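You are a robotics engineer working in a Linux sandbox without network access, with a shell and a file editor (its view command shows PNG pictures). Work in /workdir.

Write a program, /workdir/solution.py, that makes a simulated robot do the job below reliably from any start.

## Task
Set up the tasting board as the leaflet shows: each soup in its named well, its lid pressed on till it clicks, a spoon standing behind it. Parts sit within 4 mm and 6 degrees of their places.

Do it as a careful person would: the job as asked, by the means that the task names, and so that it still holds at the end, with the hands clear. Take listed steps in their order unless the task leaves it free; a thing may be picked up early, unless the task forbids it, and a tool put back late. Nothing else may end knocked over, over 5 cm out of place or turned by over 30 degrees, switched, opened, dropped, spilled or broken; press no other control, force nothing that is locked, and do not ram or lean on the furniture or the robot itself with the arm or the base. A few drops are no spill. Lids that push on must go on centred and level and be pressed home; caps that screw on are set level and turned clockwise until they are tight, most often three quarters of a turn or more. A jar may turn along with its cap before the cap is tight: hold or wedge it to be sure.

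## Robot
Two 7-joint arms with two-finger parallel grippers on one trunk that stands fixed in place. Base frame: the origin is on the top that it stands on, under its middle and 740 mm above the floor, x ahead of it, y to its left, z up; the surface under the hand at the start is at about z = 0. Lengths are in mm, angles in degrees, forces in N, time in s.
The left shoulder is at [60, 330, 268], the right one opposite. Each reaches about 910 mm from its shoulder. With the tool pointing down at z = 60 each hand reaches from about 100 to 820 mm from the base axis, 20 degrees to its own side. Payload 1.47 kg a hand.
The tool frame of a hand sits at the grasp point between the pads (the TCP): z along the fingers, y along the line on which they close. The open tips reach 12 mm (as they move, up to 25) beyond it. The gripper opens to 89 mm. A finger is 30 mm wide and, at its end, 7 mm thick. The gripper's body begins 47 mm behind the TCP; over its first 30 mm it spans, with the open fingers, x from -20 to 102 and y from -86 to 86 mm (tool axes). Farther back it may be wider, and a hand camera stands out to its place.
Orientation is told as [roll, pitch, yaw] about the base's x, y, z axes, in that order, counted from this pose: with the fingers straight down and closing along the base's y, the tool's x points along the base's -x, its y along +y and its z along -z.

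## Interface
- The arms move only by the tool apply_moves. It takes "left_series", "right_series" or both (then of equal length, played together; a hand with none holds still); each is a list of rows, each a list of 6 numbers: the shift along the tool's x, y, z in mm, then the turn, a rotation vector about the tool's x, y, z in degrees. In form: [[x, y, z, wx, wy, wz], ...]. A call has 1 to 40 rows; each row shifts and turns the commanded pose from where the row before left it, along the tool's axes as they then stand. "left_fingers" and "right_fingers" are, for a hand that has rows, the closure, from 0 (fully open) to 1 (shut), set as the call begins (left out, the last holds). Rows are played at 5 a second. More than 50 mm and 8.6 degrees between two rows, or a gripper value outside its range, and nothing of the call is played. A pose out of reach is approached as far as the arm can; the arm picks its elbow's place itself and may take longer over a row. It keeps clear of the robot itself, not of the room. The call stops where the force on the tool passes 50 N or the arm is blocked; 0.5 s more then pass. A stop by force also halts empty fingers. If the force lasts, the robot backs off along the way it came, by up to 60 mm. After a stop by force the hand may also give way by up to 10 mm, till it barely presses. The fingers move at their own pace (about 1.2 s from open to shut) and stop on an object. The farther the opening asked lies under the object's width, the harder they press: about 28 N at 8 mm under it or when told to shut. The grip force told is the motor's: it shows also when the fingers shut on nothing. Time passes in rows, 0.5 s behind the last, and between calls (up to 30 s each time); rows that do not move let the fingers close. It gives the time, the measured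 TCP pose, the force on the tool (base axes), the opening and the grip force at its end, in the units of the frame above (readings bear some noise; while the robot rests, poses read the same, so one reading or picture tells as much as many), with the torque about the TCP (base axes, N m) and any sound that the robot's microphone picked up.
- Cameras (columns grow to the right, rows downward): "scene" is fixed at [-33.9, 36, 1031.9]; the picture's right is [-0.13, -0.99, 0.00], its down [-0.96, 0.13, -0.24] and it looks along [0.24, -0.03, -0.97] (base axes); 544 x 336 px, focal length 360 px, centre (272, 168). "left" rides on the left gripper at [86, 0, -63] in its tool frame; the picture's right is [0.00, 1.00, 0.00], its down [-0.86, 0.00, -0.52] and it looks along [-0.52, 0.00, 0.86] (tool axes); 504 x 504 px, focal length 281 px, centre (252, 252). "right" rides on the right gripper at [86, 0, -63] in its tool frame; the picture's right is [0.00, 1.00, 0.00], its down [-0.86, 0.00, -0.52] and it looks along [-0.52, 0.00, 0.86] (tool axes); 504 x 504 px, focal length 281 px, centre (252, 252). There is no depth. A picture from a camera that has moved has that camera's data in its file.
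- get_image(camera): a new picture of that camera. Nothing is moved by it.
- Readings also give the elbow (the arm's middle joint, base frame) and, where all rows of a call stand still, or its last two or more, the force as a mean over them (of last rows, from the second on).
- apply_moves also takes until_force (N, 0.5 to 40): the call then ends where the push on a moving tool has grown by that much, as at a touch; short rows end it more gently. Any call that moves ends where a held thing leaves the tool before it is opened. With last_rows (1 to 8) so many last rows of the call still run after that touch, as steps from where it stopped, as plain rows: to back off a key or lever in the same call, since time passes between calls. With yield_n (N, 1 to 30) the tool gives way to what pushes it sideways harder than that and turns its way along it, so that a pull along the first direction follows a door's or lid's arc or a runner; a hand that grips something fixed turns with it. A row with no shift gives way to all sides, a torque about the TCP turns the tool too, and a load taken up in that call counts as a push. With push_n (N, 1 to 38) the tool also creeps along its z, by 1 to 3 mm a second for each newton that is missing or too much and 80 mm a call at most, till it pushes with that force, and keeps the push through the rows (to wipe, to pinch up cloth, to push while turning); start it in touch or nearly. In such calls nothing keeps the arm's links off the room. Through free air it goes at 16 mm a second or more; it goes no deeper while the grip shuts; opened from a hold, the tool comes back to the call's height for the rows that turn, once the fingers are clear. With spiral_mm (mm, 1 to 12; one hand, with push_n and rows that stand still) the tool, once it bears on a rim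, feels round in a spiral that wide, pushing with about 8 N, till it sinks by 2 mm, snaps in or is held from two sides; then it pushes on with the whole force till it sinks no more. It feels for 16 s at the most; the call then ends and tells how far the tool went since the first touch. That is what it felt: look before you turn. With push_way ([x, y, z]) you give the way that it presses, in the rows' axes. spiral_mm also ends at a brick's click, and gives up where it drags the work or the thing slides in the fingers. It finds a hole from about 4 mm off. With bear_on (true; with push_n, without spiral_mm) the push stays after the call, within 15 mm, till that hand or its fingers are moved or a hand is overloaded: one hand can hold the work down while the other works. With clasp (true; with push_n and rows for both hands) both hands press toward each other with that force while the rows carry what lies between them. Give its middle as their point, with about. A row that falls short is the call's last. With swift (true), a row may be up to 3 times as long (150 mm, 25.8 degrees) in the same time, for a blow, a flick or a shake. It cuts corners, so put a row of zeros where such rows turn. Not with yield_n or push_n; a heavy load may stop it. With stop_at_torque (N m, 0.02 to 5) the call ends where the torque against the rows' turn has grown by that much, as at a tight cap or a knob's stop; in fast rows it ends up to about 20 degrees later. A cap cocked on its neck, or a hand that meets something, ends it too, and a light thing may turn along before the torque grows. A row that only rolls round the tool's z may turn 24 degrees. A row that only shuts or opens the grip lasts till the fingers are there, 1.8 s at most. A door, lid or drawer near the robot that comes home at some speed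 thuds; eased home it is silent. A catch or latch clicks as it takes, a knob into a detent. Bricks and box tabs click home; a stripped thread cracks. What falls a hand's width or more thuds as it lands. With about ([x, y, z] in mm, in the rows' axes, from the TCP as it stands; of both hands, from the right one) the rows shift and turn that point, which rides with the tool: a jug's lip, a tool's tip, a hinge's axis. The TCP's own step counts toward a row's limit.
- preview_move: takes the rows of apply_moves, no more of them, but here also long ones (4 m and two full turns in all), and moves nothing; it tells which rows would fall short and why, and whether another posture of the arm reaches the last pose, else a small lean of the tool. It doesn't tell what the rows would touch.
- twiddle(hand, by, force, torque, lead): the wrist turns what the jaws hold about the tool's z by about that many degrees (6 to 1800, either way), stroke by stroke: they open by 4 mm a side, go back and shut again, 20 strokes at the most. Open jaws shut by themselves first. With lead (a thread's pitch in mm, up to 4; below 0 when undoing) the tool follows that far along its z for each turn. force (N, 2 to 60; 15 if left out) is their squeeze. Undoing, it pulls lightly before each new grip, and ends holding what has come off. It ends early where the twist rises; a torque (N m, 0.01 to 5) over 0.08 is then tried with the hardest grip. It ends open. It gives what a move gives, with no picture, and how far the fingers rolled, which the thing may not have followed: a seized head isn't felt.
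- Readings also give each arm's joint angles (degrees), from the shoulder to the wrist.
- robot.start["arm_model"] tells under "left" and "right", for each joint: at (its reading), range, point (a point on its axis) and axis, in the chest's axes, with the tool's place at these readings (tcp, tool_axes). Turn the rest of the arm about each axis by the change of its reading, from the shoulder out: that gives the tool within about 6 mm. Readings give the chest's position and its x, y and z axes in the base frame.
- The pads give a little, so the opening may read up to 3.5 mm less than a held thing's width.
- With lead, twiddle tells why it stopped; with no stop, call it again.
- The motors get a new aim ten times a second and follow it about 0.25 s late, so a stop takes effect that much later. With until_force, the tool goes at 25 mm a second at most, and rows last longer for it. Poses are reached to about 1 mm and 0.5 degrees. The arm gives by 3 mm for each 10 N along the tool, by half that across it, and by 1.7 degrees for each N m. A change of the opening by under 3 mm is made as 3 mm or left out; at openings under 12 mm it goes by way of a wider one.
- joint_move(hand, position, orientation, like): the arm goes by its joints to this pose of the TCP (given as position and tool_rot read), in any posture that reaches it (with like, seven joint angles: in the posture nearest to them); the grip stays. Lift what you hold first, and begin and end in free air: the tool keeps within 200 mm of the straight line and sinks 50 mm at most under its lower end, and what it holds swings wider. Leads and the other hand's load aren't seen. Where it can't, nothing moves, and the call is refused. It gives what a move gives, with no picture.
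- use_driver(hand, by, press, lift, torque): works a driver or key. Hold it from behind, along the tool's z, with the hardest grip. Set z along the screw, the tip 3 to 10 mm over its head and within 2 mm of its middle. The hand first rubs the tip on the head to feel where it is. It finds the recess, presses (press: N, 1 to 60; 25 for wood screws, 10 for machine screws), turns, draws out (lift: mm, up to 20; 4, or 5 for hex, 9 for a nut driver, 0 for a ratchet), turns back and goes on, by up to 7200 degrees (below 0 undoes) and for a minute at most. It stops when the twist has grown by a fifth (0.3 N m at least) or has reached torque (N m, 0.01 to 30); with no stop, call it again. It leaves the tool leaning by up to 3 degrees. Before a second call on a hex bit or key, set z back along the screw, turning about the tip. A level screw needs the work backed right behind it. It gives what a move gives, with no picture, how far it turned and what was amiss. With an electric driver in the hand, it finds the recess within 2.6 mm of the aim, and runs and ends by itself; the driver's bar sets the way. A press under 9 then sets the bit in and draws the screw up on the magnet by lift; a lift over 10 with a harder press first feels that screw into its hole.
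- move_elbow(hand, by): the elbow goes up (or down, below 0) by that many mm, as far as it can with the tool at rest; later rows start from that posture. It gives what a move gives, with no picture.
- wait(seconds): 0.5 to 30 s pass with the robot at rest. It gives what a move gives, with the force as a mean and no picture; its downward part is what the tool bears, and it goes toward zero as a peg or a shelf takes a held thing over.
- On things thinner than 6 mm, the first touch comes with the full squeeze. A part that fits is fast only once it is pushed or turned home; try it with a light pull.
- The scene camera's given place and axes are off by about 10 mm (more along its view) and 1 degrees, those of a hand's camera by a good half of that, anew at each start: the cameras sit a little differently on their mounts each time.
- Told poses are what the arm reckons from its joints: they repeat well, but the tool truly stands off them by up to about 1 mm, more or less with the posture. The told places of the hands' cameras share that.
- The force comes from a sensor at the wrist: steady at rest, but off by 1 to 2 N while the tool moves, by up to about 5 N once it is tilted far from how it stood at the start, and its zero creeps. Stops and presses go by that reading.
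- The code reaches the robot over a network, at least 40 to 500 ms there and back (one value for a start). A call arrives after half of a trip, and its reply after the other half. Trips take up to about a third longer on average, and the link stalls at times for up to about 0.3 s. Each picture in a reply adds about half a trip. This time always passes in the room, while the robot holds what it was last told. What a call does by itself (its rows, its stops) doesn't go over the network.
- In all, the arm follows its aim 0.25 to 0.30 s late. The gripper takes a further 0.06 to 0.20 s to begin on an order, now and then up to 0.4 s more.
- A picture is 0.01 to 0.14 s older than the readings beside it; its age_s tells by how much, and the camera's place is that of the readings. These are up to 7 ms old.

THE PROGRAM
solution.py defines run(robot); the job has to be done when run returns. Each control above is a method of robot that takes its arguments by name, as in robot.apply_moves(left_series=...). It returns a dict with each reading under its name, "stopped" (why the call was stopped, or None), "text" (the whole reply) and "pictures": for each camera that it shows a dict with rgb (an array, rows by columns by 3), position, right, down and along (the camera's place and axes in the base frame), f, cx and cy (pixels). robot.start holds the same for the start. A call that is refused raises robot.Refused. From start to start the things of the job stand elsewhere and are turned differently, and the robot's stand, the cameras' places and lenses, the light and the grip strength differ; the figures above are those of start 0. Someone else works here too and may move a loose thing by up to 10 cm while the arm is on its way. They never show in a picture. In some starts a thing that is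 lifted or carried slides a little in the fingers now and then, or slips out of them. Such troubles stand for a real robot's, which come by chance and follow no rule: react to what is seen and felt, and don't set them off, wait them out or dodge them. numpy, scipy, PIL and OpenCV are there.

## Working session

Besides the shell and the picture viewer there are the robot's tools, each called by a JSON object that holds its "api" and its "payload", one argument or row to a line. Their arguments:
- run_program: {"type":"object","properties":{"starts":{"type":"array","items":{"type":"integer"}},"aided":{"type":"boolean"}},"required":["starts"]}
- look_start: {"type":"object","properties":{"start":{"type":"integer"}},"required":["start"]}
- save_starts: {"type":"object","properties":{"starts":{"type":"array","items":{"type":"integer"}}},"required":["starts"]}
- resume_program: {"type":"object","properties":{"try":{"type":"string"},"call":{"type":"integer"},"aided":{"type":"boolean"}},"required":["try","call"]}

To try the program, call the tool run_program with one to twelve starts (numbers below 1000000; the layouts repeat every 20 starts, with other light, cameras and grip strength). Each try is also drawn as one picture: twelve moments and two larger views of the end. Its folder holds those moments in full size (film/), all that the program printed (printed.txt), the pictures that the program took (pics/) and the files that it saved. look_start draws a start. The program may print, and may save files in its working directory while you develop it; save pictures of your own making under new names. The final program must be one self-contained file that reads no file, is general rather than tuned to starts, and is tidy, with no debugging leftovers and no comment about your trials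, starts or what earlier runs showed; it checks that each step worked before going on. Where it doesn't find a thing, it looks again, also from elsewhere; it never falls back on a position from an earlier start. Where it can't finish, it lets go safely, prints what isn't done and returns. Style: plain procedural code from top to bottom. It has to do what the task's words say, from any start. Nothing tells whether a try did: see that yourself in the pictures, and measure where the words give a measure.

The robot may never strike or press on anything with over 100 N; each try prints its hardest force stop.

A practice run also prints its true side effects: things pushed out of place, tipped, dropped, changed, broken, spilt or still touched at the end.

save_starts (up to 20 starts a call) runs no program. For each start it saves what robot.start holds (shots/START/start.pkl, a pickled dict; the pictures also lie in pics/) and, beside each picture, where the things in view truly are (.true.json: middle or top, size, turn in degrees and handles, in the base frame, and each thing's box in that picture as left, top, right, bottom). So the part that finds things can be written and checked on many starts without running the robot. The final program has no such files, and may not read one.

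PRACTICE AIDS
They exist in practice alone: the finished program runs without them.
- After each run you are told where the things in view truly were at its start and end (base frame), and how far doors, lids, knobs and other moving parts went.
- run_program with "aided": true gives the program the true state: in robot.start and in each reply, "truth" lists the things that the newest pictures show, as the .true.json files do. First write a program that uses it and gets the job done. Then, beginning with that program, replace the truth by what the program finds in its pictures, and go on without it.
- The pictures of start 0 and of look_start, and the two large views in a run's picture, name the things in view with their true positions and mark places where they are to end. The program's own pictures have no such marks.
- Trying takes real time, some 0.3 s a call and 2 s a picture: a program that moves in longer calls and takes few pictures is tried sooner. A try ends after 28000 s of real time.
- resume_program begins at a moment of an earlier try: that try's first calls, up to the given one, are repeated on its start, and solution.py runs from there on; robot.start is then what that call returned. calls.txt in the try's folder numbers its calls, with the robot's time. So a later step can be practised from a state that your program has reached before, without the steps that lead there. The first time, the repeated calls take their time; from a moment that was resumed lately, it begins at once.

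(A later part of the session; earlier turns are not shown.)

```bash
cd /workdir && ls && wc -l src/* && cat src/e_job.py
```

```text
__pycache__
build.sh
final_v10.py
final_v11.py
pics
runs
shots
solution.py
src
src_v10
src_v11
src_v11a
src_v2
src_v3
src_v4
src_v5
src_v6
src_v7
src_v8
src_v9
start0
tmp
   87 src/a_head.py
  208 src/b_motion.py
  108 src/c_stray.py
  337 src/c_vision.py
  229 src/d_plan.py
   26 src/dev0.py
   45 src/dev1.py
   20 src/dev2.py
  606 src/e_job.py
   62 src/z_dev.py
 1728 total
# ---------------------------------------------------------------- getting to know the table

def read_labels(view):
    """Sets the camera's white from the label strip and reads which soup each well is for."""
    margins = [(x, y, 0.4) for x in (-56.7, -31.3) for y in range(-150, 151, 10)]
    paper = colour_at(view, placed(world["board"], margins))
    bars = [colour_at(view, placed(world["board"], [(-36.5, y + along, 0.4) for along in range(-30, 31, 5)])) for y in WELL_YS]
    if paper is not None:
        white[view["hand"]] = paper
        soups = [soup_of(view, bar, 0.7 * paper) for bar in bars if bar is not None]
        if len(set(soups)) == len(WELL_YS):
            world["soups"] = dict(zip(WELL_YS, soups))


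def study_board(robot, hand, wide, board):
    """Learns from closer views of the board how the hand's camera sits, and reads the labels.
    Tells whether it could."""
    matches = [(wide, match_edges(wide, "bare board", board, 2))]
    world["board"] = calibrate(hand, matches, board)
    for wound in (50, 130, 210, 90, 170, 250):
        yaw = bearing(hand, world["board"]) + SIDE[hand] * wound
        pose = np.r_[on_board(-30, SIDE[hand] * 20, 0)[:2] + 40 * turned([0, 0, 0, 0, yaw])[:2, 0], 140, 0, yaw]
        travel(robot, hand, pose, 140)
        view = look(robot, hand)
        board = find_board(view, "bare board", world["board"], 30)
        if board is not None:
            matches.append((view, match_edges(view, "bare board", board, 2)))
            world["board"] = calibrate(hand, matches, board)
        if len(matches) >= 4:
            for view, _ in matches[::-1]:
                read_labels(view)
            if "soups" in world:
                return True
    return False


def meet_board(robot, hand):
    """Finds the board and the leaflet from above, trying one place after another."""
    for x, y in ((370, 50), (340, -90), (340, 190), (280, 50)):
        pose = np.array([x, y, 310, 0, 0.0])
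        pose[4] = SIDE[hand] * max(0, 45 - winding(hand, pose))
        travel(robot, hand, pose, 310)
        mount[hand] = np.zeros(6)
        wide = look(robot, hand)
        board = find_board(wide, "bare board", pose, 260)
        if board is not None and "soups" not in world:
            world["middle"] = board[:2]
        if board is not None and study_board(robot, hand, wide, board):
            break
    else:
        raise Stuck("the board and its labels cannot be made out")
    world.setdefault("leaflet", on_board(120, 0, 0))
    for pose, _ in search(wide, "leaflet", world["leaflet"], 90, np.arange(-16, 17, 2.0), 3, 6, least=0.9)[:1]:
        world["leaflet"] = pose


def views_round(robot, hand, spot, height):
    """Pictures of a spot from all round it, one after another."""
    middle = world["middle"]
    over = np.array([np.clip(spot[0], 230, middle[0] + 70), np.clip(spot[1] - middle[1], -400, 400) + middle[1], height, 0, 0])
    for turn in (55, 140, 225, 305)[::1 if winding(hand, aim[hand][0]) < 180 else -1]:
        over[4] = bearing(hand, over) + SIDE[hand] * turn
        if within_reach(hand, over) and not travel(robot, hand, over.copy(), height, width=FULL_WIDTH):
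            yield look(robot, hand)


def follow_board(robot, hand):
    """Looks whether the board has been shifted, and notes where it now is."""
    for view in views_round(robot, hand, world["board"], 220):
        board = find_board(view, "board", world["board"], 150)
        if board is not None:
            board, share = fit(view, "board", at_height(board, BOARD_TOP), (5, 5, 0, 0, 2))
            note("BOARD", board - world["board"], share)
            if share > 0.6:
                if gap(board, world["board"]) > 4 or abs(board[4] - world["board"][4]) > 1.5:
                    world["board"] = board
                return


def survey(robot, hand, enough, least=1):
    """Looks over the hand's side of the table from one place after another, till enough is known."""
    side, (x, y) = SIDE[hand], world["middle"]
    spots = [(340, 60, 300, 150), (380, 200, 300, 90), (350, 340, 300, 140), (x + 40, 280, 280, 50),
             (x, 60, 280, 20), (290, -40, 250, 190), (290, 180, 220, 200), (330, 380, 220, 90)]
    for count, (ahead, aside, height, yaw) in enumerate(spots, 1):
        pose = np.array([ahead, y + side * aside, height, 0, side * yaw])
        if not within_reach(hand, pose):
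            continue
        travel(robot, hand, pose, 200, width=FULL_WIDTH)
        view = look(robot, hand)
        notice(view, pose, 380)
        if world["block"] is None and (hand == "right" or count > least):
            world["block"] = find_block(view, pose, 330)
        if count >= least and enough():
            return


def spots_of(kind, y):
    """Where the things lie that could serve the well at y."""
    if kind == "cup":
        return [cup for soup, cup in world["cups"].items() if soup == world["soups"][y]]
    if kind == "lid":
        return [lid for lid in world["lids"] if over_board(lid)] or world["lids"]
    return [] if world["block"] is None else [in_block(place) for place in world["spoons"]]


def remember(kind, y, spot):
    if kind == "cup":
        world["cups"][world["soups"][y]] = spot
    elif kind == "lid":
        world["lids"].append(spot)


def forget(kind, spot):
    if kind == "cup":
        world["cups"] = {soup: cup for soup, cup in world["cups"].items() if gap(cup, spot) > 25}
    elif kind == "lid":
        world["lids"] = [lid for lid in world["lids"] if gap(lid, spot) > 25]
    else:
        world["spoons"] = [y for y in world["spoons"] if gap(in_block(y), spot) > 15]


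# ---------------------------------------------------------------- fetching

def sight(view, kind, spot, y):
    """The exact pose of the thing expected at the spot, or None if it isn't there."""
    if kind == "spoon":
        place = min(BLOCK_YS, key=lambda place: gap(in_block(place), spot))
        block, share = fit(view, "block", world["block"], (4, 4, 2, 0, 2), (9, 5, 3, 2))
        world["block"] = at_height(block, BLOCK_TOP) if share > 0.6 else find_block(view, spot, 200)
        return raised(in_block(place), block[2] - BLOCK_TOP) if share > 0.6 else None
    pose, share = best_fit(view, kind, spot, NEARBY, (3, 3, 1.5, 0, 0))
    there = share > 0.55 if kind == "lid" else share > 0.42 and soup_in(view, pose) == world["soups"][y]
    if not there:
        forget(kind, spot)
    notice(view, spot, 240)
    return pose if there else None


def holds(hand, kind):
    return KINDS[kind]["shut"] + 2 < readings[hand + "_gripper_width"] < KINDS[kind]["width"] + 4


def missed(hand, pick):
    """Notes that a grip has failed, and gives what an empty hand brings back."""
    world["missed"].append(pick)
    return hand, None, None


def fetch(robot, kind, y):
    """Picks up a thing for the well at y. Returns the hand, its pose for setting the thing down
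    and the thing's marked point in tool axes; the last two are None if it has got nothing."""
    size = KINDS[kind]
    hand, spot, pick, put = choose_grip(robot, kind, spots_of(kind, y), target_of(kind, y))
    if travel(robot, hand, raised(pick, 55), 150, width=size["open"]):
        return missed(hand, pick)
    for height in (55, 35):
        if height < 55:
            move(robot, hand, [raised(pick, height)], 10)
        view = look(robot, hand)
        seen = sight(view, kind, spot, y)
        if seen is None:
            return missed(hand, pick)
        spot, pick = seen, grip_poses(kind, seen, pick[3], [pick[4] + (seen[4] - spot[4]) * (kind == "spoon")])[0]
    lower(robot, hand, pick, 4)
    grip, axes = measured(hand)
    if grip[2] < pick[2] + 4:
        set_fingers(robot, hand, size["shut"])
    if not holds(hand, kind):
        if kind == "spoon" and not spoon_at(view, at_height(spot, BLOCK_TOP)):
            forget(kind, spot)
        set_fingers(robot, hand, size["open"])
        rise(robot, hand, pick[2] + 55)
        return missed(hand, pick)
    forget(kind, spot)
    return hand, put, (spot[:3] - grip[:3]) @ axes * [1, 0, 1]


# ---------------------------------------------------------------- carrying

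def pose_for(point, held, put):
    """The hand's pose, turned as put, that brings the held thing's marked point to a point."""
    return np.r_[point[:3] - tool_axes(put) @ held, put[3:]]


def carry(robot, hand, kind, held, end):
    """Takes the held thing to the end pose; tells whether it is still in the hand."""
    for _ in range(3):
        here = aim[hand][0]
        if gap(here, end) < 25:
            way = [at_height(here, end[2]), end]
        else:
            ways = (way for way in low_ways(hand, kind, held, end)[:8] if can_follow(robot, hand, np.vstack([way[:-1:3], end])))
            way = next(ways, way_between(here, end, 150))
        if not (move(robot, hand, way[:1], 12) or move(robot, hand, way[1:] if len(way) > 1 else way)) or not holds(hand, kind):
            break
    return holds(hand, kind)


def see_held(view, kind, held, put):
    """Where the held cup or lid now sits in the fingers, and the hand's pose that levels it.
    What it covers in the picture is masked."""
    size, (pose, axes) = KINDS[kind], measured(view["hand"])
    expected = np.r_[pose[:3] + axes @ held, pose[3] - put[3], pose[4]]
    fits = [fit(view, "held " + kind, raised(expected, -down), (3, 2, 3, 5, 0), (7, 4, 3, 2)) for down in (0, 4, 8, 12)]
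    fits = [(share - np.abs(thing - expected) @ [0, 0, 0.005, 0.02, 0], thing) for thing, share in fits if share > 0.5]
    thing = max(fits, key=lambda pair: pair[0])[1] if fits else expected
    note("held", kind, (thing[:3] - expected[:3]) @ axes, thing[3], max([pair[0] for pair in fits] + [0]))
    if kind == "cup":
        thing[:2] = (thing + expected)[:2] / 2   # the picture tells a cup's sideways place no better than the grip does
    foot = 19 if kind == "cup" else size["radius"] + 1
    hide(view, placed(thing, np.array(circle(size["radius"] + 1, 24, 1) + circle(foot, 24, 1, z=-size["depth"]))[:, :3]))
    return (thing[:3] - pose[:3]) @ axes, np.r_[put[:3], pose[3] - thing[3] if abs(thing[3]) > 2 else put[3], put[4]]


def put_aside(robot, hand, poses, costs):
    """Sets what the hand holds down on the table, in the best of these poses that it gets to."""
    width = readings[hand + "_gripper_width"]
    for _ in range(3):
        down = roomiest(robot, hand, poses, costs, width + 20)
        if down is None or not move(robot, hand, way_between(aim[hand][0], at_height(down, 115), 170), 30):
            break
        world["missed"].append(down)
        if readings[hand + "_gripper_width"] < width - 3:
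            break
    if readings[hand + "_gripper_width"] > width - 3:
        lower(robot, hand, at_height(aim[hand][0], poses[0, 2]), 3)
    set_fingers(robot, hand, max(width + 22, 30))


def deliver(robot, hand, kind, y, put, held):
    """Carries the held thing to its place and sets it there; tells whether it sits as it should."""
    mark, height = {"cup": ("well", BOARD_TOP), "lid": ("cup", KINDS["cup"]["to"]), "spoon": ("hole", BOARD_TOP)}[kind]
    for over in (38, 50, 64, 44):
        if not carry(robot, hand, kind, held, pose_for(raised(target_of(kind, y), over), held, put)):
            return False
        view = look(robot, hand)
        sits, level = (held, put) if kind == "spoon" else see_held(view, kind, held, put)
        place, share = best_fit(view, mark, at_height(target_of(kind, y), height), NEARBY, (3, 3, 1.5 * (kind != "spoon"), 0, 0))
        note("mark", place - at_height(target_of(kind, y), height), share)
        if share < 0.45:
            continue
        if kind == "spoon":
            return set_spoon(robot, hand, put, held, place)
        place = raised(place, KINDS[kind]["to"] - height)
        seat = pose_for(place, sits, level)
        sounds.clear()
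        move(robot, hand, [raised(seat, 22)], 10)
        touched = lower(robot, hand, raised(seat, -6), 3)
        note("seat", measured(hand)[0] - seat, touched)
        if touched and measured(hand)[0][2] < seat[2] + 4:
            return leave_cup(robot, hand, y, place) if kind == "cup" else press_lid(robot, hand, place)
        rise(robot, hand, seat[2] + 22, 10)
    put_aside(robot, hand, *free_places(hand, put[3]))
    return False


# ---------------------------------------------------------------- setting down

def leave_cup(robot, hand, y, rim):
    """Lets go of the cup; tells whether the right soup stands in the well."""
    set_fingers(robot, hand, 64)
    rise(robot, hand, rim[2] + 60)
    view = look(robot, hand)
    cup, share = best_fit(view, "cup", rim, NEARBY, (3, 3, 3, 0, 0))
    note("cup", cup - rim, share)
    return share > 0.42 and gap(cup, rim) < 3 and cup[2] < rim[2] + 5 and soup_in(view, cup) == world["soups"][y]


def lid_on(robot, hand, flange):
    """Looks from above: the lid's pose if it lies centred on its cup, else None."""
    rise(robot, hand, flange[2] + 60)
    lid, share = best_fit(look(robot, hand), "lid", flange, NEARBY, (3, 3, 3, 0, 0))
    note("lid", lid - flange, share)
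    return lid if share > 0.55 and gap(lid, flange) < 2.5 and lid[2] < flange[2] + 3.5 else None


def press_lid(robot, hand, flange):
    """Lets go of the lid, sees that it is centred, and presses on its flange till it clicks. One that
    takes the full force silently and stays centred was home already."""
    set_fingers(robot, hand, 44)
    lid = lid_on(robot, hand, flange)
    if lid is None:
        return False
    upright = np.r_[0, aim[hand][0][4]]
    if abs(aim[hand][0][3]) > 1:
        move(robot, hand, [np.r_[raised(lid, 60)[:3], upright]], 20)
        lid = best_fit(look(robot, hand), "lid", lid, NEARBY, (3, 3, 3, 0, 0))[0]
    over = np.r_[lid[:3], upright]
    move(robot, hand, [raised(over, 42)], 10)
    lower(robot, hand, raised(over, 18), 4)
    note("touch", measured(hand)[0] - over)
    touch = aim[hand][0]
    for force in (12, 20, 27, 33, 38):
        move(robot, hand, [touch], rest=5, push_n=force)
        clicked = any("snap" in sound or "click" in sound for sound in sounds)
        if clicked:
            break
    rise(robot, hand, touch[2] + 30, 15)
    aim[hand] = measured(hand)
    if clicked:
        return True
    set_fingers(robot, hand, 60)
    return lid_on(robot, hand, lid) is not None


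def set_spoon(robot, hand, put, held, hole):
    """Rests the spoon's end on the board beside the hole, where the picture shows exactly how far
    apart the two are, and then lowers it in."""
    beside = placed(hole, [-9, 0, 0])
    for _ in range(4):
        rest = pose_for(beside, held, put)
        move(robot, hand, [raised(rest, 22)], 10)
        if not lower(robot, hand, raised(rest, -8), 2.5, 2) or not holds(hand, "spoon"):
            break
        view, (touch, axes) = look(robot, hand), measured(hand)
        tip = spoon_end(view, touch[:3] + axes @ held)
        if tip is None:
            break
        hole = best_fit(view, "hole", hole, NEARBY, (3, 3, 0, 0, 0))[0]
        note("tip", (tip - touch[:3]) @ axes - held, "hole", hole[:2] - tip[:2])
        held = (tip - touch[:3]) @ axes
        entry = pose_for(hole, held, put)
        move(robot, hand, [raised(aim[hand][0], 4), raised(entry, 4)], 4)
        lower(robot, hand, raised(entry, 1.5), 2.5)
        lower(robot, hand, raised(entry, -18), 2.5, 2)
        if 1 < entry[2] - measured(hand)[0][2] < 10:   # caught in the hole's mouth
            lower(robot, hand, raised(entry, -18), 8, 2)
        note("seat", measured(hand)[0] - entry)
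        if measured(hand)[0][2] < entry[2] - 6:
            release_spoon(robot, hand)
            rise(robot, hand, entry[2] + 42)
            return spoon_at(look(robot, hand), hole)
        rise(robot, hand, entry[2] + 22)
    if holds(hand, "spoon"):
        put_aside(robot, hand, *free_places(hand, put[3]))
    return False


def release_spoon(robot, hand):
    """Opens in two steps, so that the pads don't flick the spoon."""
    move(robot, hand, [aim[hand][0]], width=9, rest=5)
    set_fingers(robot, hand, 26)


def turn_spoon(robot, hand, bowl, twist):
    """Takes a standing spoon by its bowl and turns that twist out of it."""
    swing = -np.clip(twist, -95, 95)
    grip = best_turn(bowl + [0, 0, 0, 0, twist], (90, 270), 36, [hand], swing)[1]
    if travel(robot, hand, raised(grip, 46), 150, width=36):
        return park(robot, hand)
    lower(robot, hand, grip, 3)
    set_fingers(robot, hand, 0)
    move(robot, hand, [aim[hand][0] + [0, 0, 0, 0, swing]], rest=2)
    release_spoon(robot, hand)


def tip_spoon(robot, hand, bowl, lean, twist):
    """Tips a leaning spoon upright with fingers that close round its bowl without gripping."""
    way = np.degrees(np.arctan2(lean[1], lean[0]))
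    width = np.hypot(*turned([0, 0, 0, 0, way - twist])[:2, 0] * [5, 19]) + 2
    around = best_turn(raised(bowl, 10), (way + 90, way + 270), width + 26, [hand])[1]
    around[:2] = placed(bowl, [*-0.27 * lean, 0])[:2]
    if travel(robot, hand, raised(around, 36), 150, width=width + 26):
        return park(robot, hand)
    lower(robot, hand, around, 3)
    set_fingers(robot, hand, width + 8)
    move(robot, hand, [aim[hand][0]], width=width, rest=5)
    set_fingers(robot, hand, width + 26)


def straighten(robot, kind, y):
    """A spoon can lean or stand turned in its hole: looks at it from above and corrects it till it
    stands true. One that is gone is set anew. Tells whether the spoon had to be touched."""
    hand = best_turn(raised(target_of(kind, y), BOWL_MIDDLE + 10), (90, 270), 36)[0]
    for count in range(16):
        if travel(robot, hand, on_board(HOLE_X, y + 80 * SIDE[hand], 150) + [0, 0, 0, 0, 90 * SIDE[hand]], 150, width=36):
            park(robot, hand)
            continue
        seen = stance_of(look(robot, hand), y)
        if seen is None:
            world["done"].remove((kind, y))
            serve(robot, kind, y)
            world["done"].append((kind, y))
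            continue
        bowl, lean, twist = seen
        upright = np.hypot(*lean) < 2.9 + 0.1 * count
        note("stance", lean, twist, _tilt(y))
        if upright and abs(twist) < 3.5:
            return count > 0
        if upright or abs(twist) > 20:
            turn_spoon(robot, hand, bowl, twist)
        else:
            tip_spoon(robot, hand, bowl, lean, twist)
        rise(robot, hand, 150)
    raise Stuck("it may still lean or stand turned")


def best_turn(spot, turns, width, hands=("right", "left"), swing=0):
    """A hand, and its pose at the spot with one of these turns from the spot's yaw, that has most
    room and can swing on by that much."""
    choices = []
    for hand, pitch in product(hands, (0, 8, 16)):
        poses = np.array([[*spot[:3], pitch, spot[4] + turn + full] for turn in turns for full in range(-720, 721, 360)])
        poses = poses[within_reach(hand, poses) & within_reach(hand, raised(poses, 55) + [0, 0, 0, 0, swing])]
        if len(poses):
            costs = tightness(poses, width, spot) + pitch + 20 * hands.index(hand) + 0.01 * np.abs(poses[:, 4] - aim[hand][0][4])
            choices.append((costs.min(), hand, poses[costs.argmin()]))
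    if not choices:
        raise Stuck("no hand gets there")
    return min(choices, key=lambda choice: choice[0])[1:]


# ---------------------------------------------------------------- when a thing has gone astray

def hunt(robot, kind, y, likely):
    """Looks for the thing that has gone astray, in the likely places and from the last of them
    outward. Notes it if it stands upright; else gives its pose."""
    follow_board(robot, min(SIDE, key=lambda hand: gap(likely[0], aim[hand][0])))
    known = [target_of(kind, well) for well in WELL_YS if (kind, well) in world["done"]]
    known += list(world["cups"].values()) if kind == "cup" else spots_of(kind, y)
    others = [placed(pose, [0, 0, SHAPES[kind][0]]) for pose in known]
    places = [np.array([x, world["middle"][1] + aside])
              for x in (220, world["middle"][0] + 60) for aside in range(-400, 401, 200)]
    best, best_score = None, 0.35 if kind == "cup" else 0.5
    for place in likely + sorted(places, key=lambda place: gap(place, likely[-1])):
        hands = [hand for hand in SIDE if 200 < gap(place, SHOULDER[hand]) < 620] or [nearer_hand(place)]
        hand = min(hands, key=lambda hand: gap(place, aim[hand][0]))
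        views = list(views_round(robot, hand, place, 180))
        middle, score = locate(views, kind, world["soups"][y], place, 140, others) if len(views) > 1 else (None, 0)
        if score > 0.35:
            closer = list(views_round(robot, hand, middle, 135))
            middle, score = locate(closer if len(closer) > 1 else views, kind, world["soups"][y], middle, 24, others)
        if score > best_score:
            best, best_score = middle, score
        if best_score > 0.5:
            break
        if kind == "cup":
            for view in views:
                notice(view, place, 200)
            if spots_of(kind, y):
                return None
    if best is None:
        raise Stuck(f"the {kind} that went astray cannot be found")
    thing = np.r_[placed(best, [0, 0, -SHAPES[kind][0]]), best[3:]]
    note("TRUE", _true(kind, best))
    if kind == "spoon" or thing[3] > 14:
        return thing
    remember(kind, y, thing * [1, 1, 1, thing[3] > 5, 1])
    return None


def draw_out(robot, spoon):
    """Drags a spoon that lies too close along something into the open, with the fingertips on its
    bowl. Gives the hand that did it."""
    bowl, across, posts = placed(spoon, [0, 0, BOWL_MIDDLE]), turned(spoon)[:2, 1], obstacles()
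    beside = posts[np.argmin(np.linalg.norm(posts[:, :2] - placed(spoon, [0, 0, 45])[:2], axis=1) - posts[:, 2])]
    away = np.r_[across * np.sign(across @ (spoon[:2] - beside[:2])), 0, 0, 0]
    hand, press = best_turn(np.r_[bowl[:2], 27, 0, spoon[4]] + 3 * away, (0, 180), 0)
    if not travel(robot, hand, raised(press, 60), 150, width=0) and lower(robot, hand, press, 2, 2):
        move(robot, hand, [aim[hand][0] + 55 * away], 4, until_force=10)
    rise(robot, hand, 150)
    return hand


def lift_fallen(robot, kind, y, thing):
    """Picks up a fallen thing with a leaning hand, and turns the hand to right it. A cup or lid is
    then stood on the table. A spoon is kept as in fetch; if it lay where the hand couldn't lean
    enough, it is laid down again where there is room."""
    width, target = 2 * KINDS[kind]["radius"], target_of(kind, y)
    hand, pick, upright, direct = choose_fallen_grip(robot, kind, thing, target)
    note("fallen grip", hand, pick, upright)
    if travel(robot, hand, raised(pick, 70), 150, width=width + 16) or move(robot, hand, [raised(pick, 30)], 10):
        return missed(hand, pick)
    if lower(robot, hand, raised(pick, -2), 3, 2):
        rise(robot, hand, aim[hand][0][2] + 0.8)
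    gripped = aim[hand][0][2] < pick[2] + 8 and abs(set_fingers(robot, hand, width - 9) - width + 1) < 4.5
    grip, axes = measured(hand)
    if not gripped:
        set_fingers(robot, hand, width + 16)
        rise(robot, hand, 150)
        flat = kind == "spoon" and thing[3] > 80 and thing[2] < 12
        return missed(draw_out(robot, thing) if flat else hand, pick)
    away = placed(thing, [0, 0, SHAPES[kind][0]])[:2] - np.array([on_board(0, well, 0)[:2] for well in WELL_YS])
    away = min(away, key=np.linalg.norm)
    move(robot, hand, [aim[hand][0] + np.r_[12 * away / np.linalg.norm(away), 20, 0, 0]], 5)
    rise(robot, hand, pick[2] + 60, 15)
    if direct:
        held, turns = (thing[:3] - grip[:3]) @ axes * [1, 0, 1], np.arange(-360, 361, 10)
        puts = np.array([pose_for(target, held, [0, 0, 0, upright, target[4] + turn]) for turn in turns])
        behind_lid = np.cos(np.radians(turns)) > 0.4
        put = roomiest(robot, hand, puts, 0.15 * np.abs((turns + 90) % 180 - 90) + 200 * behind_lid, 10, target)
        if put is not None:
            way = [np.r_[aim[hand][0][:2], 140, upright, pick[4]]]
            move(robot, hand, way if can_follow(robot, hand, way) else way_between(aim[hand][0], put, 170)[:-1], 20)
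            return hand, put, held
    if kind == "spoon":
        world["missed"].append(pick)
        put_aside(robot, hand, *laying_places(robot, hand, upright, target))
    else:
        put_aside(robot, hand, *free_places(hand, np.clip(upright, *PUT_PITCHES[kind])))
    return hand, None, None


# ---------------------------------------------------------------- the job

def landed(robot, kind, y, fallen):
    """Whether the thing has fallen right into its place, and can stay there."""
    target = target_of(kind, y)
    if kind == "spoon":
        return fallen is not None and fallen[3] < 25 and gap(fallen, target) < 12
    if not any(np.linalg.norm((spot - target)[:3]) < 5 for spot in spots_of(kind, y)):
        return False
    hand, over = best_turn(raised(target, 60), range(0, 360, 30), 64)
    travel(robot, hand, over, 150)
    sounds.clear()
    stays = leave_cup(robot, hand, y, target) if kind == "cup" else press_lid(robot, hand, target)
    if stays:
        forget(kind, target)
    return stays


def serve(robot, kind, y):
    """Brings one thing to its place at the well at y, trying again where a step fails."""
    fallen, target = None, target_of(kind, y)
    for _ in range(10):
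        if readings["t"] > PATIENCE:
            raise Stuck("there was no time left for it")
        for hand in ("left", "right") if kind == "cup" else ("right", "left"):
            if fallen is None and not spots_of(kind, y) and (kind != "spoon" or world["block"] is None):
                survey(robot, hand, lambda: spots_of(kind, y))
        if fallen is None and not spots_of(kind, y):
            fallen = hunt(robot, kind, y, [target])
        if landed(robot, kind, y, fallen):
            return True
        hand, put, held = fetch(robot, kind, y) if fallen is None else lift_fallen(robot, kind, y, fallen)
        if put is not None and deliver(robot, hand, kind, y, put, held):
            return True
        if put is None and fallen is None:
            if not over_board(world["missed"][-1]):
                continue
            forget(kind, world["missed"][-1])
        last = aim[hand][0]
        set_fingers(robot, hand, max(readings[hand + "_gripper_width"], KINDS[kind]["open"]))
        rise(robot, hand, 180)
        fallen = hunt(robot, kind, y, [target, last] if put is not None and gap(last, target) > 100 else [last])
    raise Stuck(f"the {kind} would not go into its place")


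def let_go(robot):
    """Sets down whatever a hand still holds, and takes both hands clear."""
    for hand in SIDE:
        if readings[hand + "_gripper_force"] > 8 and readings[hand + "_gripper_width"] > 2:
            put_aside(robot, hand, *free_places(hand, aim[hand][0][3]))
        park(robot, hand)


def last_look(robot):
    """Looks over the board from high above, and notes any lid that is no longer in its place."""
    unseen = [y for kind, y in world["done"] if kind == "lid"]
    for view in views_round(robot, "right", world["board"], 290):
        note("last", [best_fit(view, "lid", target_of("lid", y), NEARBY, (2, 2, 2, 0, 0))[1] for y in unseen])
        unseen = [y for y in unseen if best_fit(view, "lid", target_of("lid", y), NEARBY, (2, 2, 2, 0, 0))[1] < 0.55]
        if not unseen:
            return
    world["faults"].update({("lid", y): "it is no longer seen on its cup" for y in unseen})


def attempt(robot, step, kind, y):
    """Takes a step for the well at y and gives what it tells; where it fails, notes why."""
    world["faults"].pop((kind, y), None)
    try:
        return step(robot, kind, y)
    except (Stuck, robot.Refused) as why:
        note("STUCK", why)
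        world["faults"][kind, y] = str(why)
        let_go(robot)
        return False


def run(robot):
    readings.update(robot.start)
    world.update(middle=np.array([370.0, 0]), cups={}, lids=[], block=None, spoons=list(BLOCK_YS), done=[], missed=[], faults={})
    for hand in SIDE:
        aim[hand], white[hand] = measured(hand), np.full(3, 220.0)
    try:
        meet_board(robot, "right")
        survey(robot, "right", lambda: len(world["lids"]) >= 4 and world["block"] is not None, least=2)
        meet_board(robot, "left")
        survey(robot, "left", lambda: len(world["cups"]) >= 4, least=2)
    except (Stuck, robot.Refused) as why:
        print("Nothing is done:", why)
        return let_go(robot)
    for kind, _, y in product(KINDS, range(2), WELL_YS):
        if (kind, y) not in world["done"] and ("cup", y) not in world["faults"].keys() - {(kind, y)}:
            if attempt(robot, serve, kind, y):
                world["done"].append((kind, y))
    for _ in range(5):
        touched = [attempt(robot, straighten, "spoon", y) for y in WELL_YS if ("spoon", y) in world["done"]]
        if not any(touched):
            break
    let_go(robot)
    last_look(robot)
    for kind, y in product(KINDS, WELL_YS):
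        if (kind, y) in world["faults"] or (kind, y) not in world["done"]:
            print(f"Not done: the {kind} for the {world['soups'][y]} well:", world["faults"].get((kind, y), "its cup is missing"))
```

```bash
cd /workdir && cat src/a_head.py src/b_motion.py
```

```text
"""Sets up the soup tasting board: cups into their wells, lids pressed on, spoons stood behind.

Lengths are in mm and angles in degrees, in the base frame. A pose is (x, y, z, pitch, yaw).
For a hand, the pitch leans the tool about the line on which its fingers close, and the yaw
counts on past half a turn, so that it also tells how far the wrist is wound.
"""
from itertools import product

import cv2
import numpy as np
from scipy.ndimage import map_coordinates
from scipy.optimize import least_squares, minimize
from scipy.spatial.transform import Rotation

SIDE = {"left": 1, "right": -1}
OTHER = {"left": "right", "right": "left"}
SHOULDER = {"left": np.array([60.0, 330, 268]), "right": np.array([60.0, -330, 268])}
LEAST_SPAN = {"left": 140, "right": 100}   # a folded arm may swing its elbow out, and on the left is a wall
TOOL_DOWN = np.diag([-1.0, 1.0, -1.0])
FULL_WIDTH = 88.8
EASY, CRAMPED, RISKY, BENT_BACK, BLOCKED = range(5)
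SHORTLISTS = ((10, EASY), (80, CRAMPED), (80, BENT_BACK))   # how many of the best ways are tried at each strain

# The board, in its own axes: x away from the label strip, y along the row of wells.
WELL_YS = (120, 40, -40, -120)
BOARD_TOP, HOLE_X = 22.6, 50.0
TABLE_HALF, TABLE_BACK = 600, 265   # the free top, counted from the board in its middle
BLOCK_YS = (66, 22, -22, -66)
BLOCK_TOP, BLOCK_FLOOR = 22.0, 6.0
BOWL_MIDDLE = 76.0                  # along a spoon from the end of its handle
CARRY_HEIGHT = 32.0                 # of a carried thing's underside over the bare table
SLIDE_ROOM = 24.0                   # and over other things, as it may slide down in the fingers
PATIENCE = 4000                     # s after which nothing more is begun
SOUP_HUES = {"tomato": 15, "corn": 51, "split pea": 75}
DARK_SOUP = "black bean"

# A tint is log(red / green), log(blue / green). Per soup: the way in which the tint of its cup
# differs from that of the wood, and by how much at least.
WOOD_TINT = (0.14, -0.2)
SOUP_TINTS = {"tomato": (1, 0, 0.08), "corn": (0, -1, 0.03), "split pea": (-0.8, -0.6, 0.05), "black bean": (-0.5, 0.87, 0.1)}

# A thing's pose is that of its marked point: a cup's rim, a lid's flange, a spoon's lower end.
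# Per kind: that point's height over the thing's underside and its height where the thing belongs,
# how far the TCP stands above it in the grip, the thing's radius, and its width in the grip.
KINDS = {
    "cup": {"depth": 44.2, "to": 53.2, "above": 1.0, "radius": 26.0, "open": 70, "shut": 46, "width": 50},
    "lid": {"depth": 7.4, "to": 56.6, "above": 25.0, "radius": 28.4, "open": 52, "shut": 28, "width": 37},
    "spoon": {"depth": 0.0, "to": 9.0, "above": 73.0, "radius": 3.0, "open": 30, "shut": 0, "width": 6},
}
# Where along its axis a fallen thing may be gripped, the best place first.
FALLEN_GRIPS = {"cup": (-2,), "lid": (-3.7,), "spoon": (42, 33, 24, 15)}
# How far the hand may lean to set a righted thing down. A lid may drop the last bit.
PUT_PITCHES = {"cup": (-30, 70), "lid": (-60, 70)}

readings = {}   # the robot's latest readings
sounds = []     # what has been heard since the thing in hand was taken to its place
aim = {}        # per hand: the commanded pose and the commanded tool axes
mount = {}      # per hand: how its camera really sits (a shift and a turn in the camera's axes)
white = {}      # per hand: the colour that white has in its camera
world = {}      # what was last seen of the things on the table


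def turned(pose):
    return Rotation.from_euler("yz", np.asarray(pose, float)[..., 3:5], degrees=True).as_matrix()


def placed(pose, points):
    """Points given in the axes of a thing at this pose, in the base frame."""
    return np.asarray(points, float) @ turned(pose).T + pose[:3]


def gap(a, b):
    return float(np.hypot(a[0] - b[0], a[1] - b[1]))


def at_height(pose, z):
    return np.r_[pose[:2], z, pose[3:]]


def raised(pose, by):
    return pose + np.array([0, 0, by, 0, 0])


class Stuck(Exception):
    """A step cannot be done; the text tells why."""


# ---------------------------------------------------------------- moving the arms

def tool_axes(pose):
    return turned(pose) @ TOOL_DOWN


def bearing(hand, pose):
    out = np.asarray(pose)[..., :2] - SHOULDER[hand][:2]
    return np.degrees(np.arctan2(out[..., 1], out[..., 0]))


def winding(hand, pose):
    """How far the last joint is turned, from 0 at one end of its range to 360 at the other."""
    return SIDE[hand] * (np.asarray(pose)[..., 4] - bearing(hand, pose))


def arm_span(hand, poses):
    """About how far the wrist stands from the shoulder at these poses."""
    along = tool_axes(poses)[..., 2]
    flange = poses[..., :3] - 247 * along - SHOULDER[hand]
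    depth = (flange * along).sum(axis=-1)
    return np.hypot(depth, np.sqrt((flange ** 2).sum(axis=-1) - depth ** 2) - 76)


def within_reach(hand, poses):
    """Whether the arm takes these poses neither stretched, folded nor wound to its end."""
    flange, span = poses[..., :3] - 247 * tool_axes(poses)[..., 2], arm_span(hand, poses)
    own, other = (np.linalg.norm((flange - SHOULDER[arm])[..., :2], axis=-1) for arm in (hand, OTHER[hand]))
    clear = (other > 230) & ((own > 205) | (flange[..., 2] > 230))
    return clear & (span > LEAST_SPAN[hand]) & (span < 630) & (np.abs(winding(hand, poses) - 180) < 148)


def measured(hand):
    """The hand's pose as it reads, with the yaw wound as it was commanded, and its axes."""
    place, turn = np.array(readings[hand + "_position"]), readings[hand + "_tool_rot"]
    axes = Rotation.from_euler("xyz", turn, degrees=True).as_matrix()
    wound = aim[hand][0][4] if hand in aim else bearing(hand, place) + SIDE[hand] * (readings[hand + "_joint angles"][6] + 180)
    yaw = np.degrees(np.arctan2(-axes[0, 1], axes[1, 1]))
    pitch = np.degrees(np.arctan2(-axes[2, 0], axes[2, 2]))
    return np.r_[place, pitch, yaw + 360 * round((wound - yaw) / 360)], axes @ TOOL_DOWN


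def steps_along(start, waypoints, step, turn=7.5):
    """Poses from start through the waypoints, a row apart, easing in and out of each long leg."""
    poses = []
    for end in np.array(waypoints, float):
        span = max(np.linalg.norm(end[:3] - start[:3]) / step, np.hypot(*(end[3:] - start[3:])) / turn)
        pace = np.ones(max(int(np.ceil(span)), 1))
        if span > 1.5 and 8 < step <= 50:
            pace = np.r_[0.4, pace, 0.4]
        poses += [start + (end - start) * part for part in np.cumsum(pace) / pace.sum()]
        start = end
    return np.array(poses)


def rows_for(hand, poses):
    place, axes = aim[hand][0][:3], aim[hand][1]
    rows = []
    for pose in poses:
        new_axes = tool_axes(pose)
        turn = Rotation.from_matrix(axes.T @ new_axes).as_rotvec(degrees=True)
        rows.append(np.r_[axes.T @ (pose[:3] - place), turn].tolist())
        place, axes = pose[:3], new_axes
    return {hand + "_series": rows}


def arm_frames(hand, joints):
    """A point on each joint's axis, those axes, and the tool's place and axes, at these angles."""
    model, points, axes = readings["arm_model"][hand], [], []
    steps = Rotation.from_rotvec(model["axis"] * (joints - model["at"])[:, None], degrees=True).as_matrix()
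    turn, shift = np.eye(3), np.array(readings["chest position"])
    for point, axis, step in zip(np.array(model["point"]), np.array(model["axis"]), steps):
        points.append(turn @ point + shift)
        axes.append(turn @ axis)
        turn, shift = turn @ step, shift + turn @ (point - step @ point)
    return np.array(points), np.array(axes), turn @ model["tcp"] + shift, turn @ np.transpose(model["tool_axes"])


def strain(hand, waypoints):
    """Follows the arm through the waypoints as it goes with the least motion of its joints. Gives
    BLOCKED if it might meet the side wall or the table, BENT_BACK if the wrist would bend the wrong
    way, CRAMPED if the elbow would swing far or a joint near its end. An arm that would meet the
    trunk or a joint's end swings its elbow out instead. For the left one that is to the wall, so
    for it to be cramped is RISKY."""
    joints, worst = np.array(readings[hand + "_joint angles"], float), EASY
    ends = np.maximum(np.abs(joints) + 0.5, [165, 180, 165, 177, 165, 180, 180])
    floor = min(arm_frames(hand, joints)[0][4, 2] - 1, 80)
    for pose in steps_along(aim[hand][0], waypoints, 25):
        points, axes, place, tool = arm_frames(hand, joints)
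        forearm = points[4] + axes[4] * (axes[4] @ (points[3] - points[4]))
        leftmost = max(points[3, 1] + 90 * abs(axes[3, 1]), forearm[1] + 40, *points[4:, 1])
        x, y, z = np.abs(np.linspace(points[3], points[4], 12)).T
        at_trunk = ((x < 45) & (y < 90) & (z < 330) | (np.hypot(x, z - SHOULDER[hand][2]) < 45) & (y < 330)).any()
        swings_out = hand == "left" and (at_trunk or (np.abs(joints) > ends).any())
        if leftmost > world["middle"][1] + TABLE_HALF - 70 or swings_out or points[4, 2] < floor:
            return BLOCKED
        cramped = abs(axes[3, 2]) > 0.72 or joints[3] > 174 or np.abs(joints[[0, 2, 4]]).max() > 150
        worst = max(worst, (RISKY if hand == "left" else CRAMPED) * cramped, BENT_BACK * (joints[5] < 0))
        error = np.r_[pose[:3] - place, 300 * Rotation.from_matrix(tool_axes(pose) @ tool.T).as_rotvec()]
        joints += np.degrees(np.linalg.lstsq(np.vstack([np.cross(axes, place - points).T, 300 * axes.T]), error, rcond=1e-3)[0])
    return worst


def can_follow(robot, hand, waypoints, allowed=BENT_BACK):
    """Whether the arm would get through the waypoints with no more than that strain."""
    if strain(hand, waypoints) > allowed:
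        return False
    try:
        reply = robot.preview_move(**rows_for(hand, steps_along(aim[hand][0], waypoints, 300, 45)))
    except robot.Refused:
        return False
    return "fall short" not in reply["text"]


def move(robot, hand, waypoints, step=45, width=None, rest=0, retreat=True, **options):
    """Moves through the waypoints; returns why the arm stopped early, or None. An arm that has
    run into something goes back a little along its way and lifts its elbow."""
    poses = steps_along(aim[hand][0], waypoints, step)
    poses = np.vstack([poses] + [poses[-1:]] * rest)
    if width is not None:
        options[hand + "_fingers"] = float(np.clip(1 - width / FULL_WIDTH, 0, 1))
    for first in range(0, len(poses), 40):
        part = poses[first:first + 40]
        reply = robot.apply_moves(**rows_for(hand, part), **options)
        readings.update(reply)
        sounds.extend(line for line in reply["text"].splitlines() if line.startswith("heard"))
        stopped = reply["stopped"] or ("out of reach" if "out of reach" in reply["text"] else None)
        if not stopped:
            aim[hand] = part[-1], tool_axes(part[-1])
            continue
        reached = np.argmin(np.linalg.norm(part[:, :3] - readings[hand + "_position"], axis=1))
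        back = np.vstack([aim[hand][0], part[:reached]])[:-5:-1]
        nearest = at_height(part[reached], readings[hand + "_position"][2])
        aim[hand] = nearest, tool_axes(nearest)
        if "row's line" not in stopped:
            aim[hand] = measured(hand)
        if retreat and ("leant on" in reply["text"] or "something outside" in stopped):
            move(robot, hand, back, retreat=False)
            readings.update(robot.move_elbow(hand=hand, by=150))
        return stopped
    return None


def set_fingers(robot, hand, width):
    move(robot, hand, [aim[hand][0]], width=width)
    return readings[hand + "_gripper_width"]


def rise(robot, hand, z, step=30):
    """Goes straight up to that height, if the hand is lower."""
    top = at_height(aim[hand][0], z)
    for _ in range(3):
        if aim[hand][0][2] < z - 0.5:
            move(robot, hand, [top], step)


def lower(robot, hand, pose, force, step=4):
    """Goes gently down to a pose, taking out what the arm lags sideways; tells of a touch."""
    for left, pace in ((10, 5), (0, step)):
        if aim[hand][0][2] > pose[2] + left + 0.5:
            lag = np.clip(aim[hand][0][:2] - measured(hand)[0][:2], -1.5, 1.5)
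            if move(robot, hand, [pose + np.r_[lag, left, 0, 0]], pace, until_force=force):
                return True
    return False


def way_between(start, pose, height):
    """Waypoints from start to a pose, at that height or above, over the open middle of the table.
    A hand that leans far goes upright on the way, if the arm would else fold as it turns."""
    first, last = (at_height(place, max(place[2], height)) for place in (start, pose))
    way = [first, last, pose]
    if gap(first, last) > 90 or abs(first[4] - last[4]) > 20:
        over = np.array([np.r_[np.clip(place[0], 270, world["middle"][0] + 55), place[1:]] for place in (first, last)])
        if any(arm_span(hand, np.linspace(*over, 12)).min() < LEAST_SPAN[hand] for hand in SIDE):
            over[np.abs(over[:, 3]) > 35, 3] = 0
        way[1:1] = over
    return [place for place, before in zip(way, [start] + way) if np.abs(place - before).max() > 0.01] or [pose]


def travel(robot, hand, pose, height, step=45, width=None):
    """Takes an empty hand to a pose by way of that height; returns why it didn't get there, or None."""
    park(robot, OTHER[hand])
    if strain(hand, way_between(aim[hand][0], pose, height)) > RISKY:
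        park(robot, hand)
    way = way_between(aim[hand][0], pose, height)
    return "no room for the elbow" if strain(hand, way) == BLOCKED else move(robot, hand, way, step, width)


def park(robot, hand):
    """Takes the hand aside and sets the elbow up; the left one leans away from the wall."""
    side, here = SIDE[hand], aim[hand][0]
    pose = np.array([350, side * max(side * world["middle"][1] + 400, 340), 330, 0, side * 90.0])
    lean = 25 * (hand == "left")
    joints = [-side * bearing(hand, pose) - lean, -35, 0.7 * lean, 130, 0.4 * lean, 85, winding(hand, pose) - 180]
    if np.abs(here - pose).max() < 10 and abs(readings[hand + "_joint angles"][0] - joints[0]) < 25:
        return
    clear = np.r_[np.clip(here[0], 270, world["middle"][0] + 55), here[1], max(here[2], 260), here[3:]]
    if np.abs(clear - here).max() > 1:
        move(robot, hand, [at_height(here, max(here[2], 190)), clear])
    try:
        readings.update(robot.joint_move(hand=hand, position=pose[:3].tolist(), orientation=[0.0, 0.0, pose[4]], like=joints))
        aim[hand] = pose, tool_axes(pose)
        if readings["stopped"]:
            aim[hand] = measured(hand)
    except robot.Refused:
        move(robot, hand, [pose])
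```

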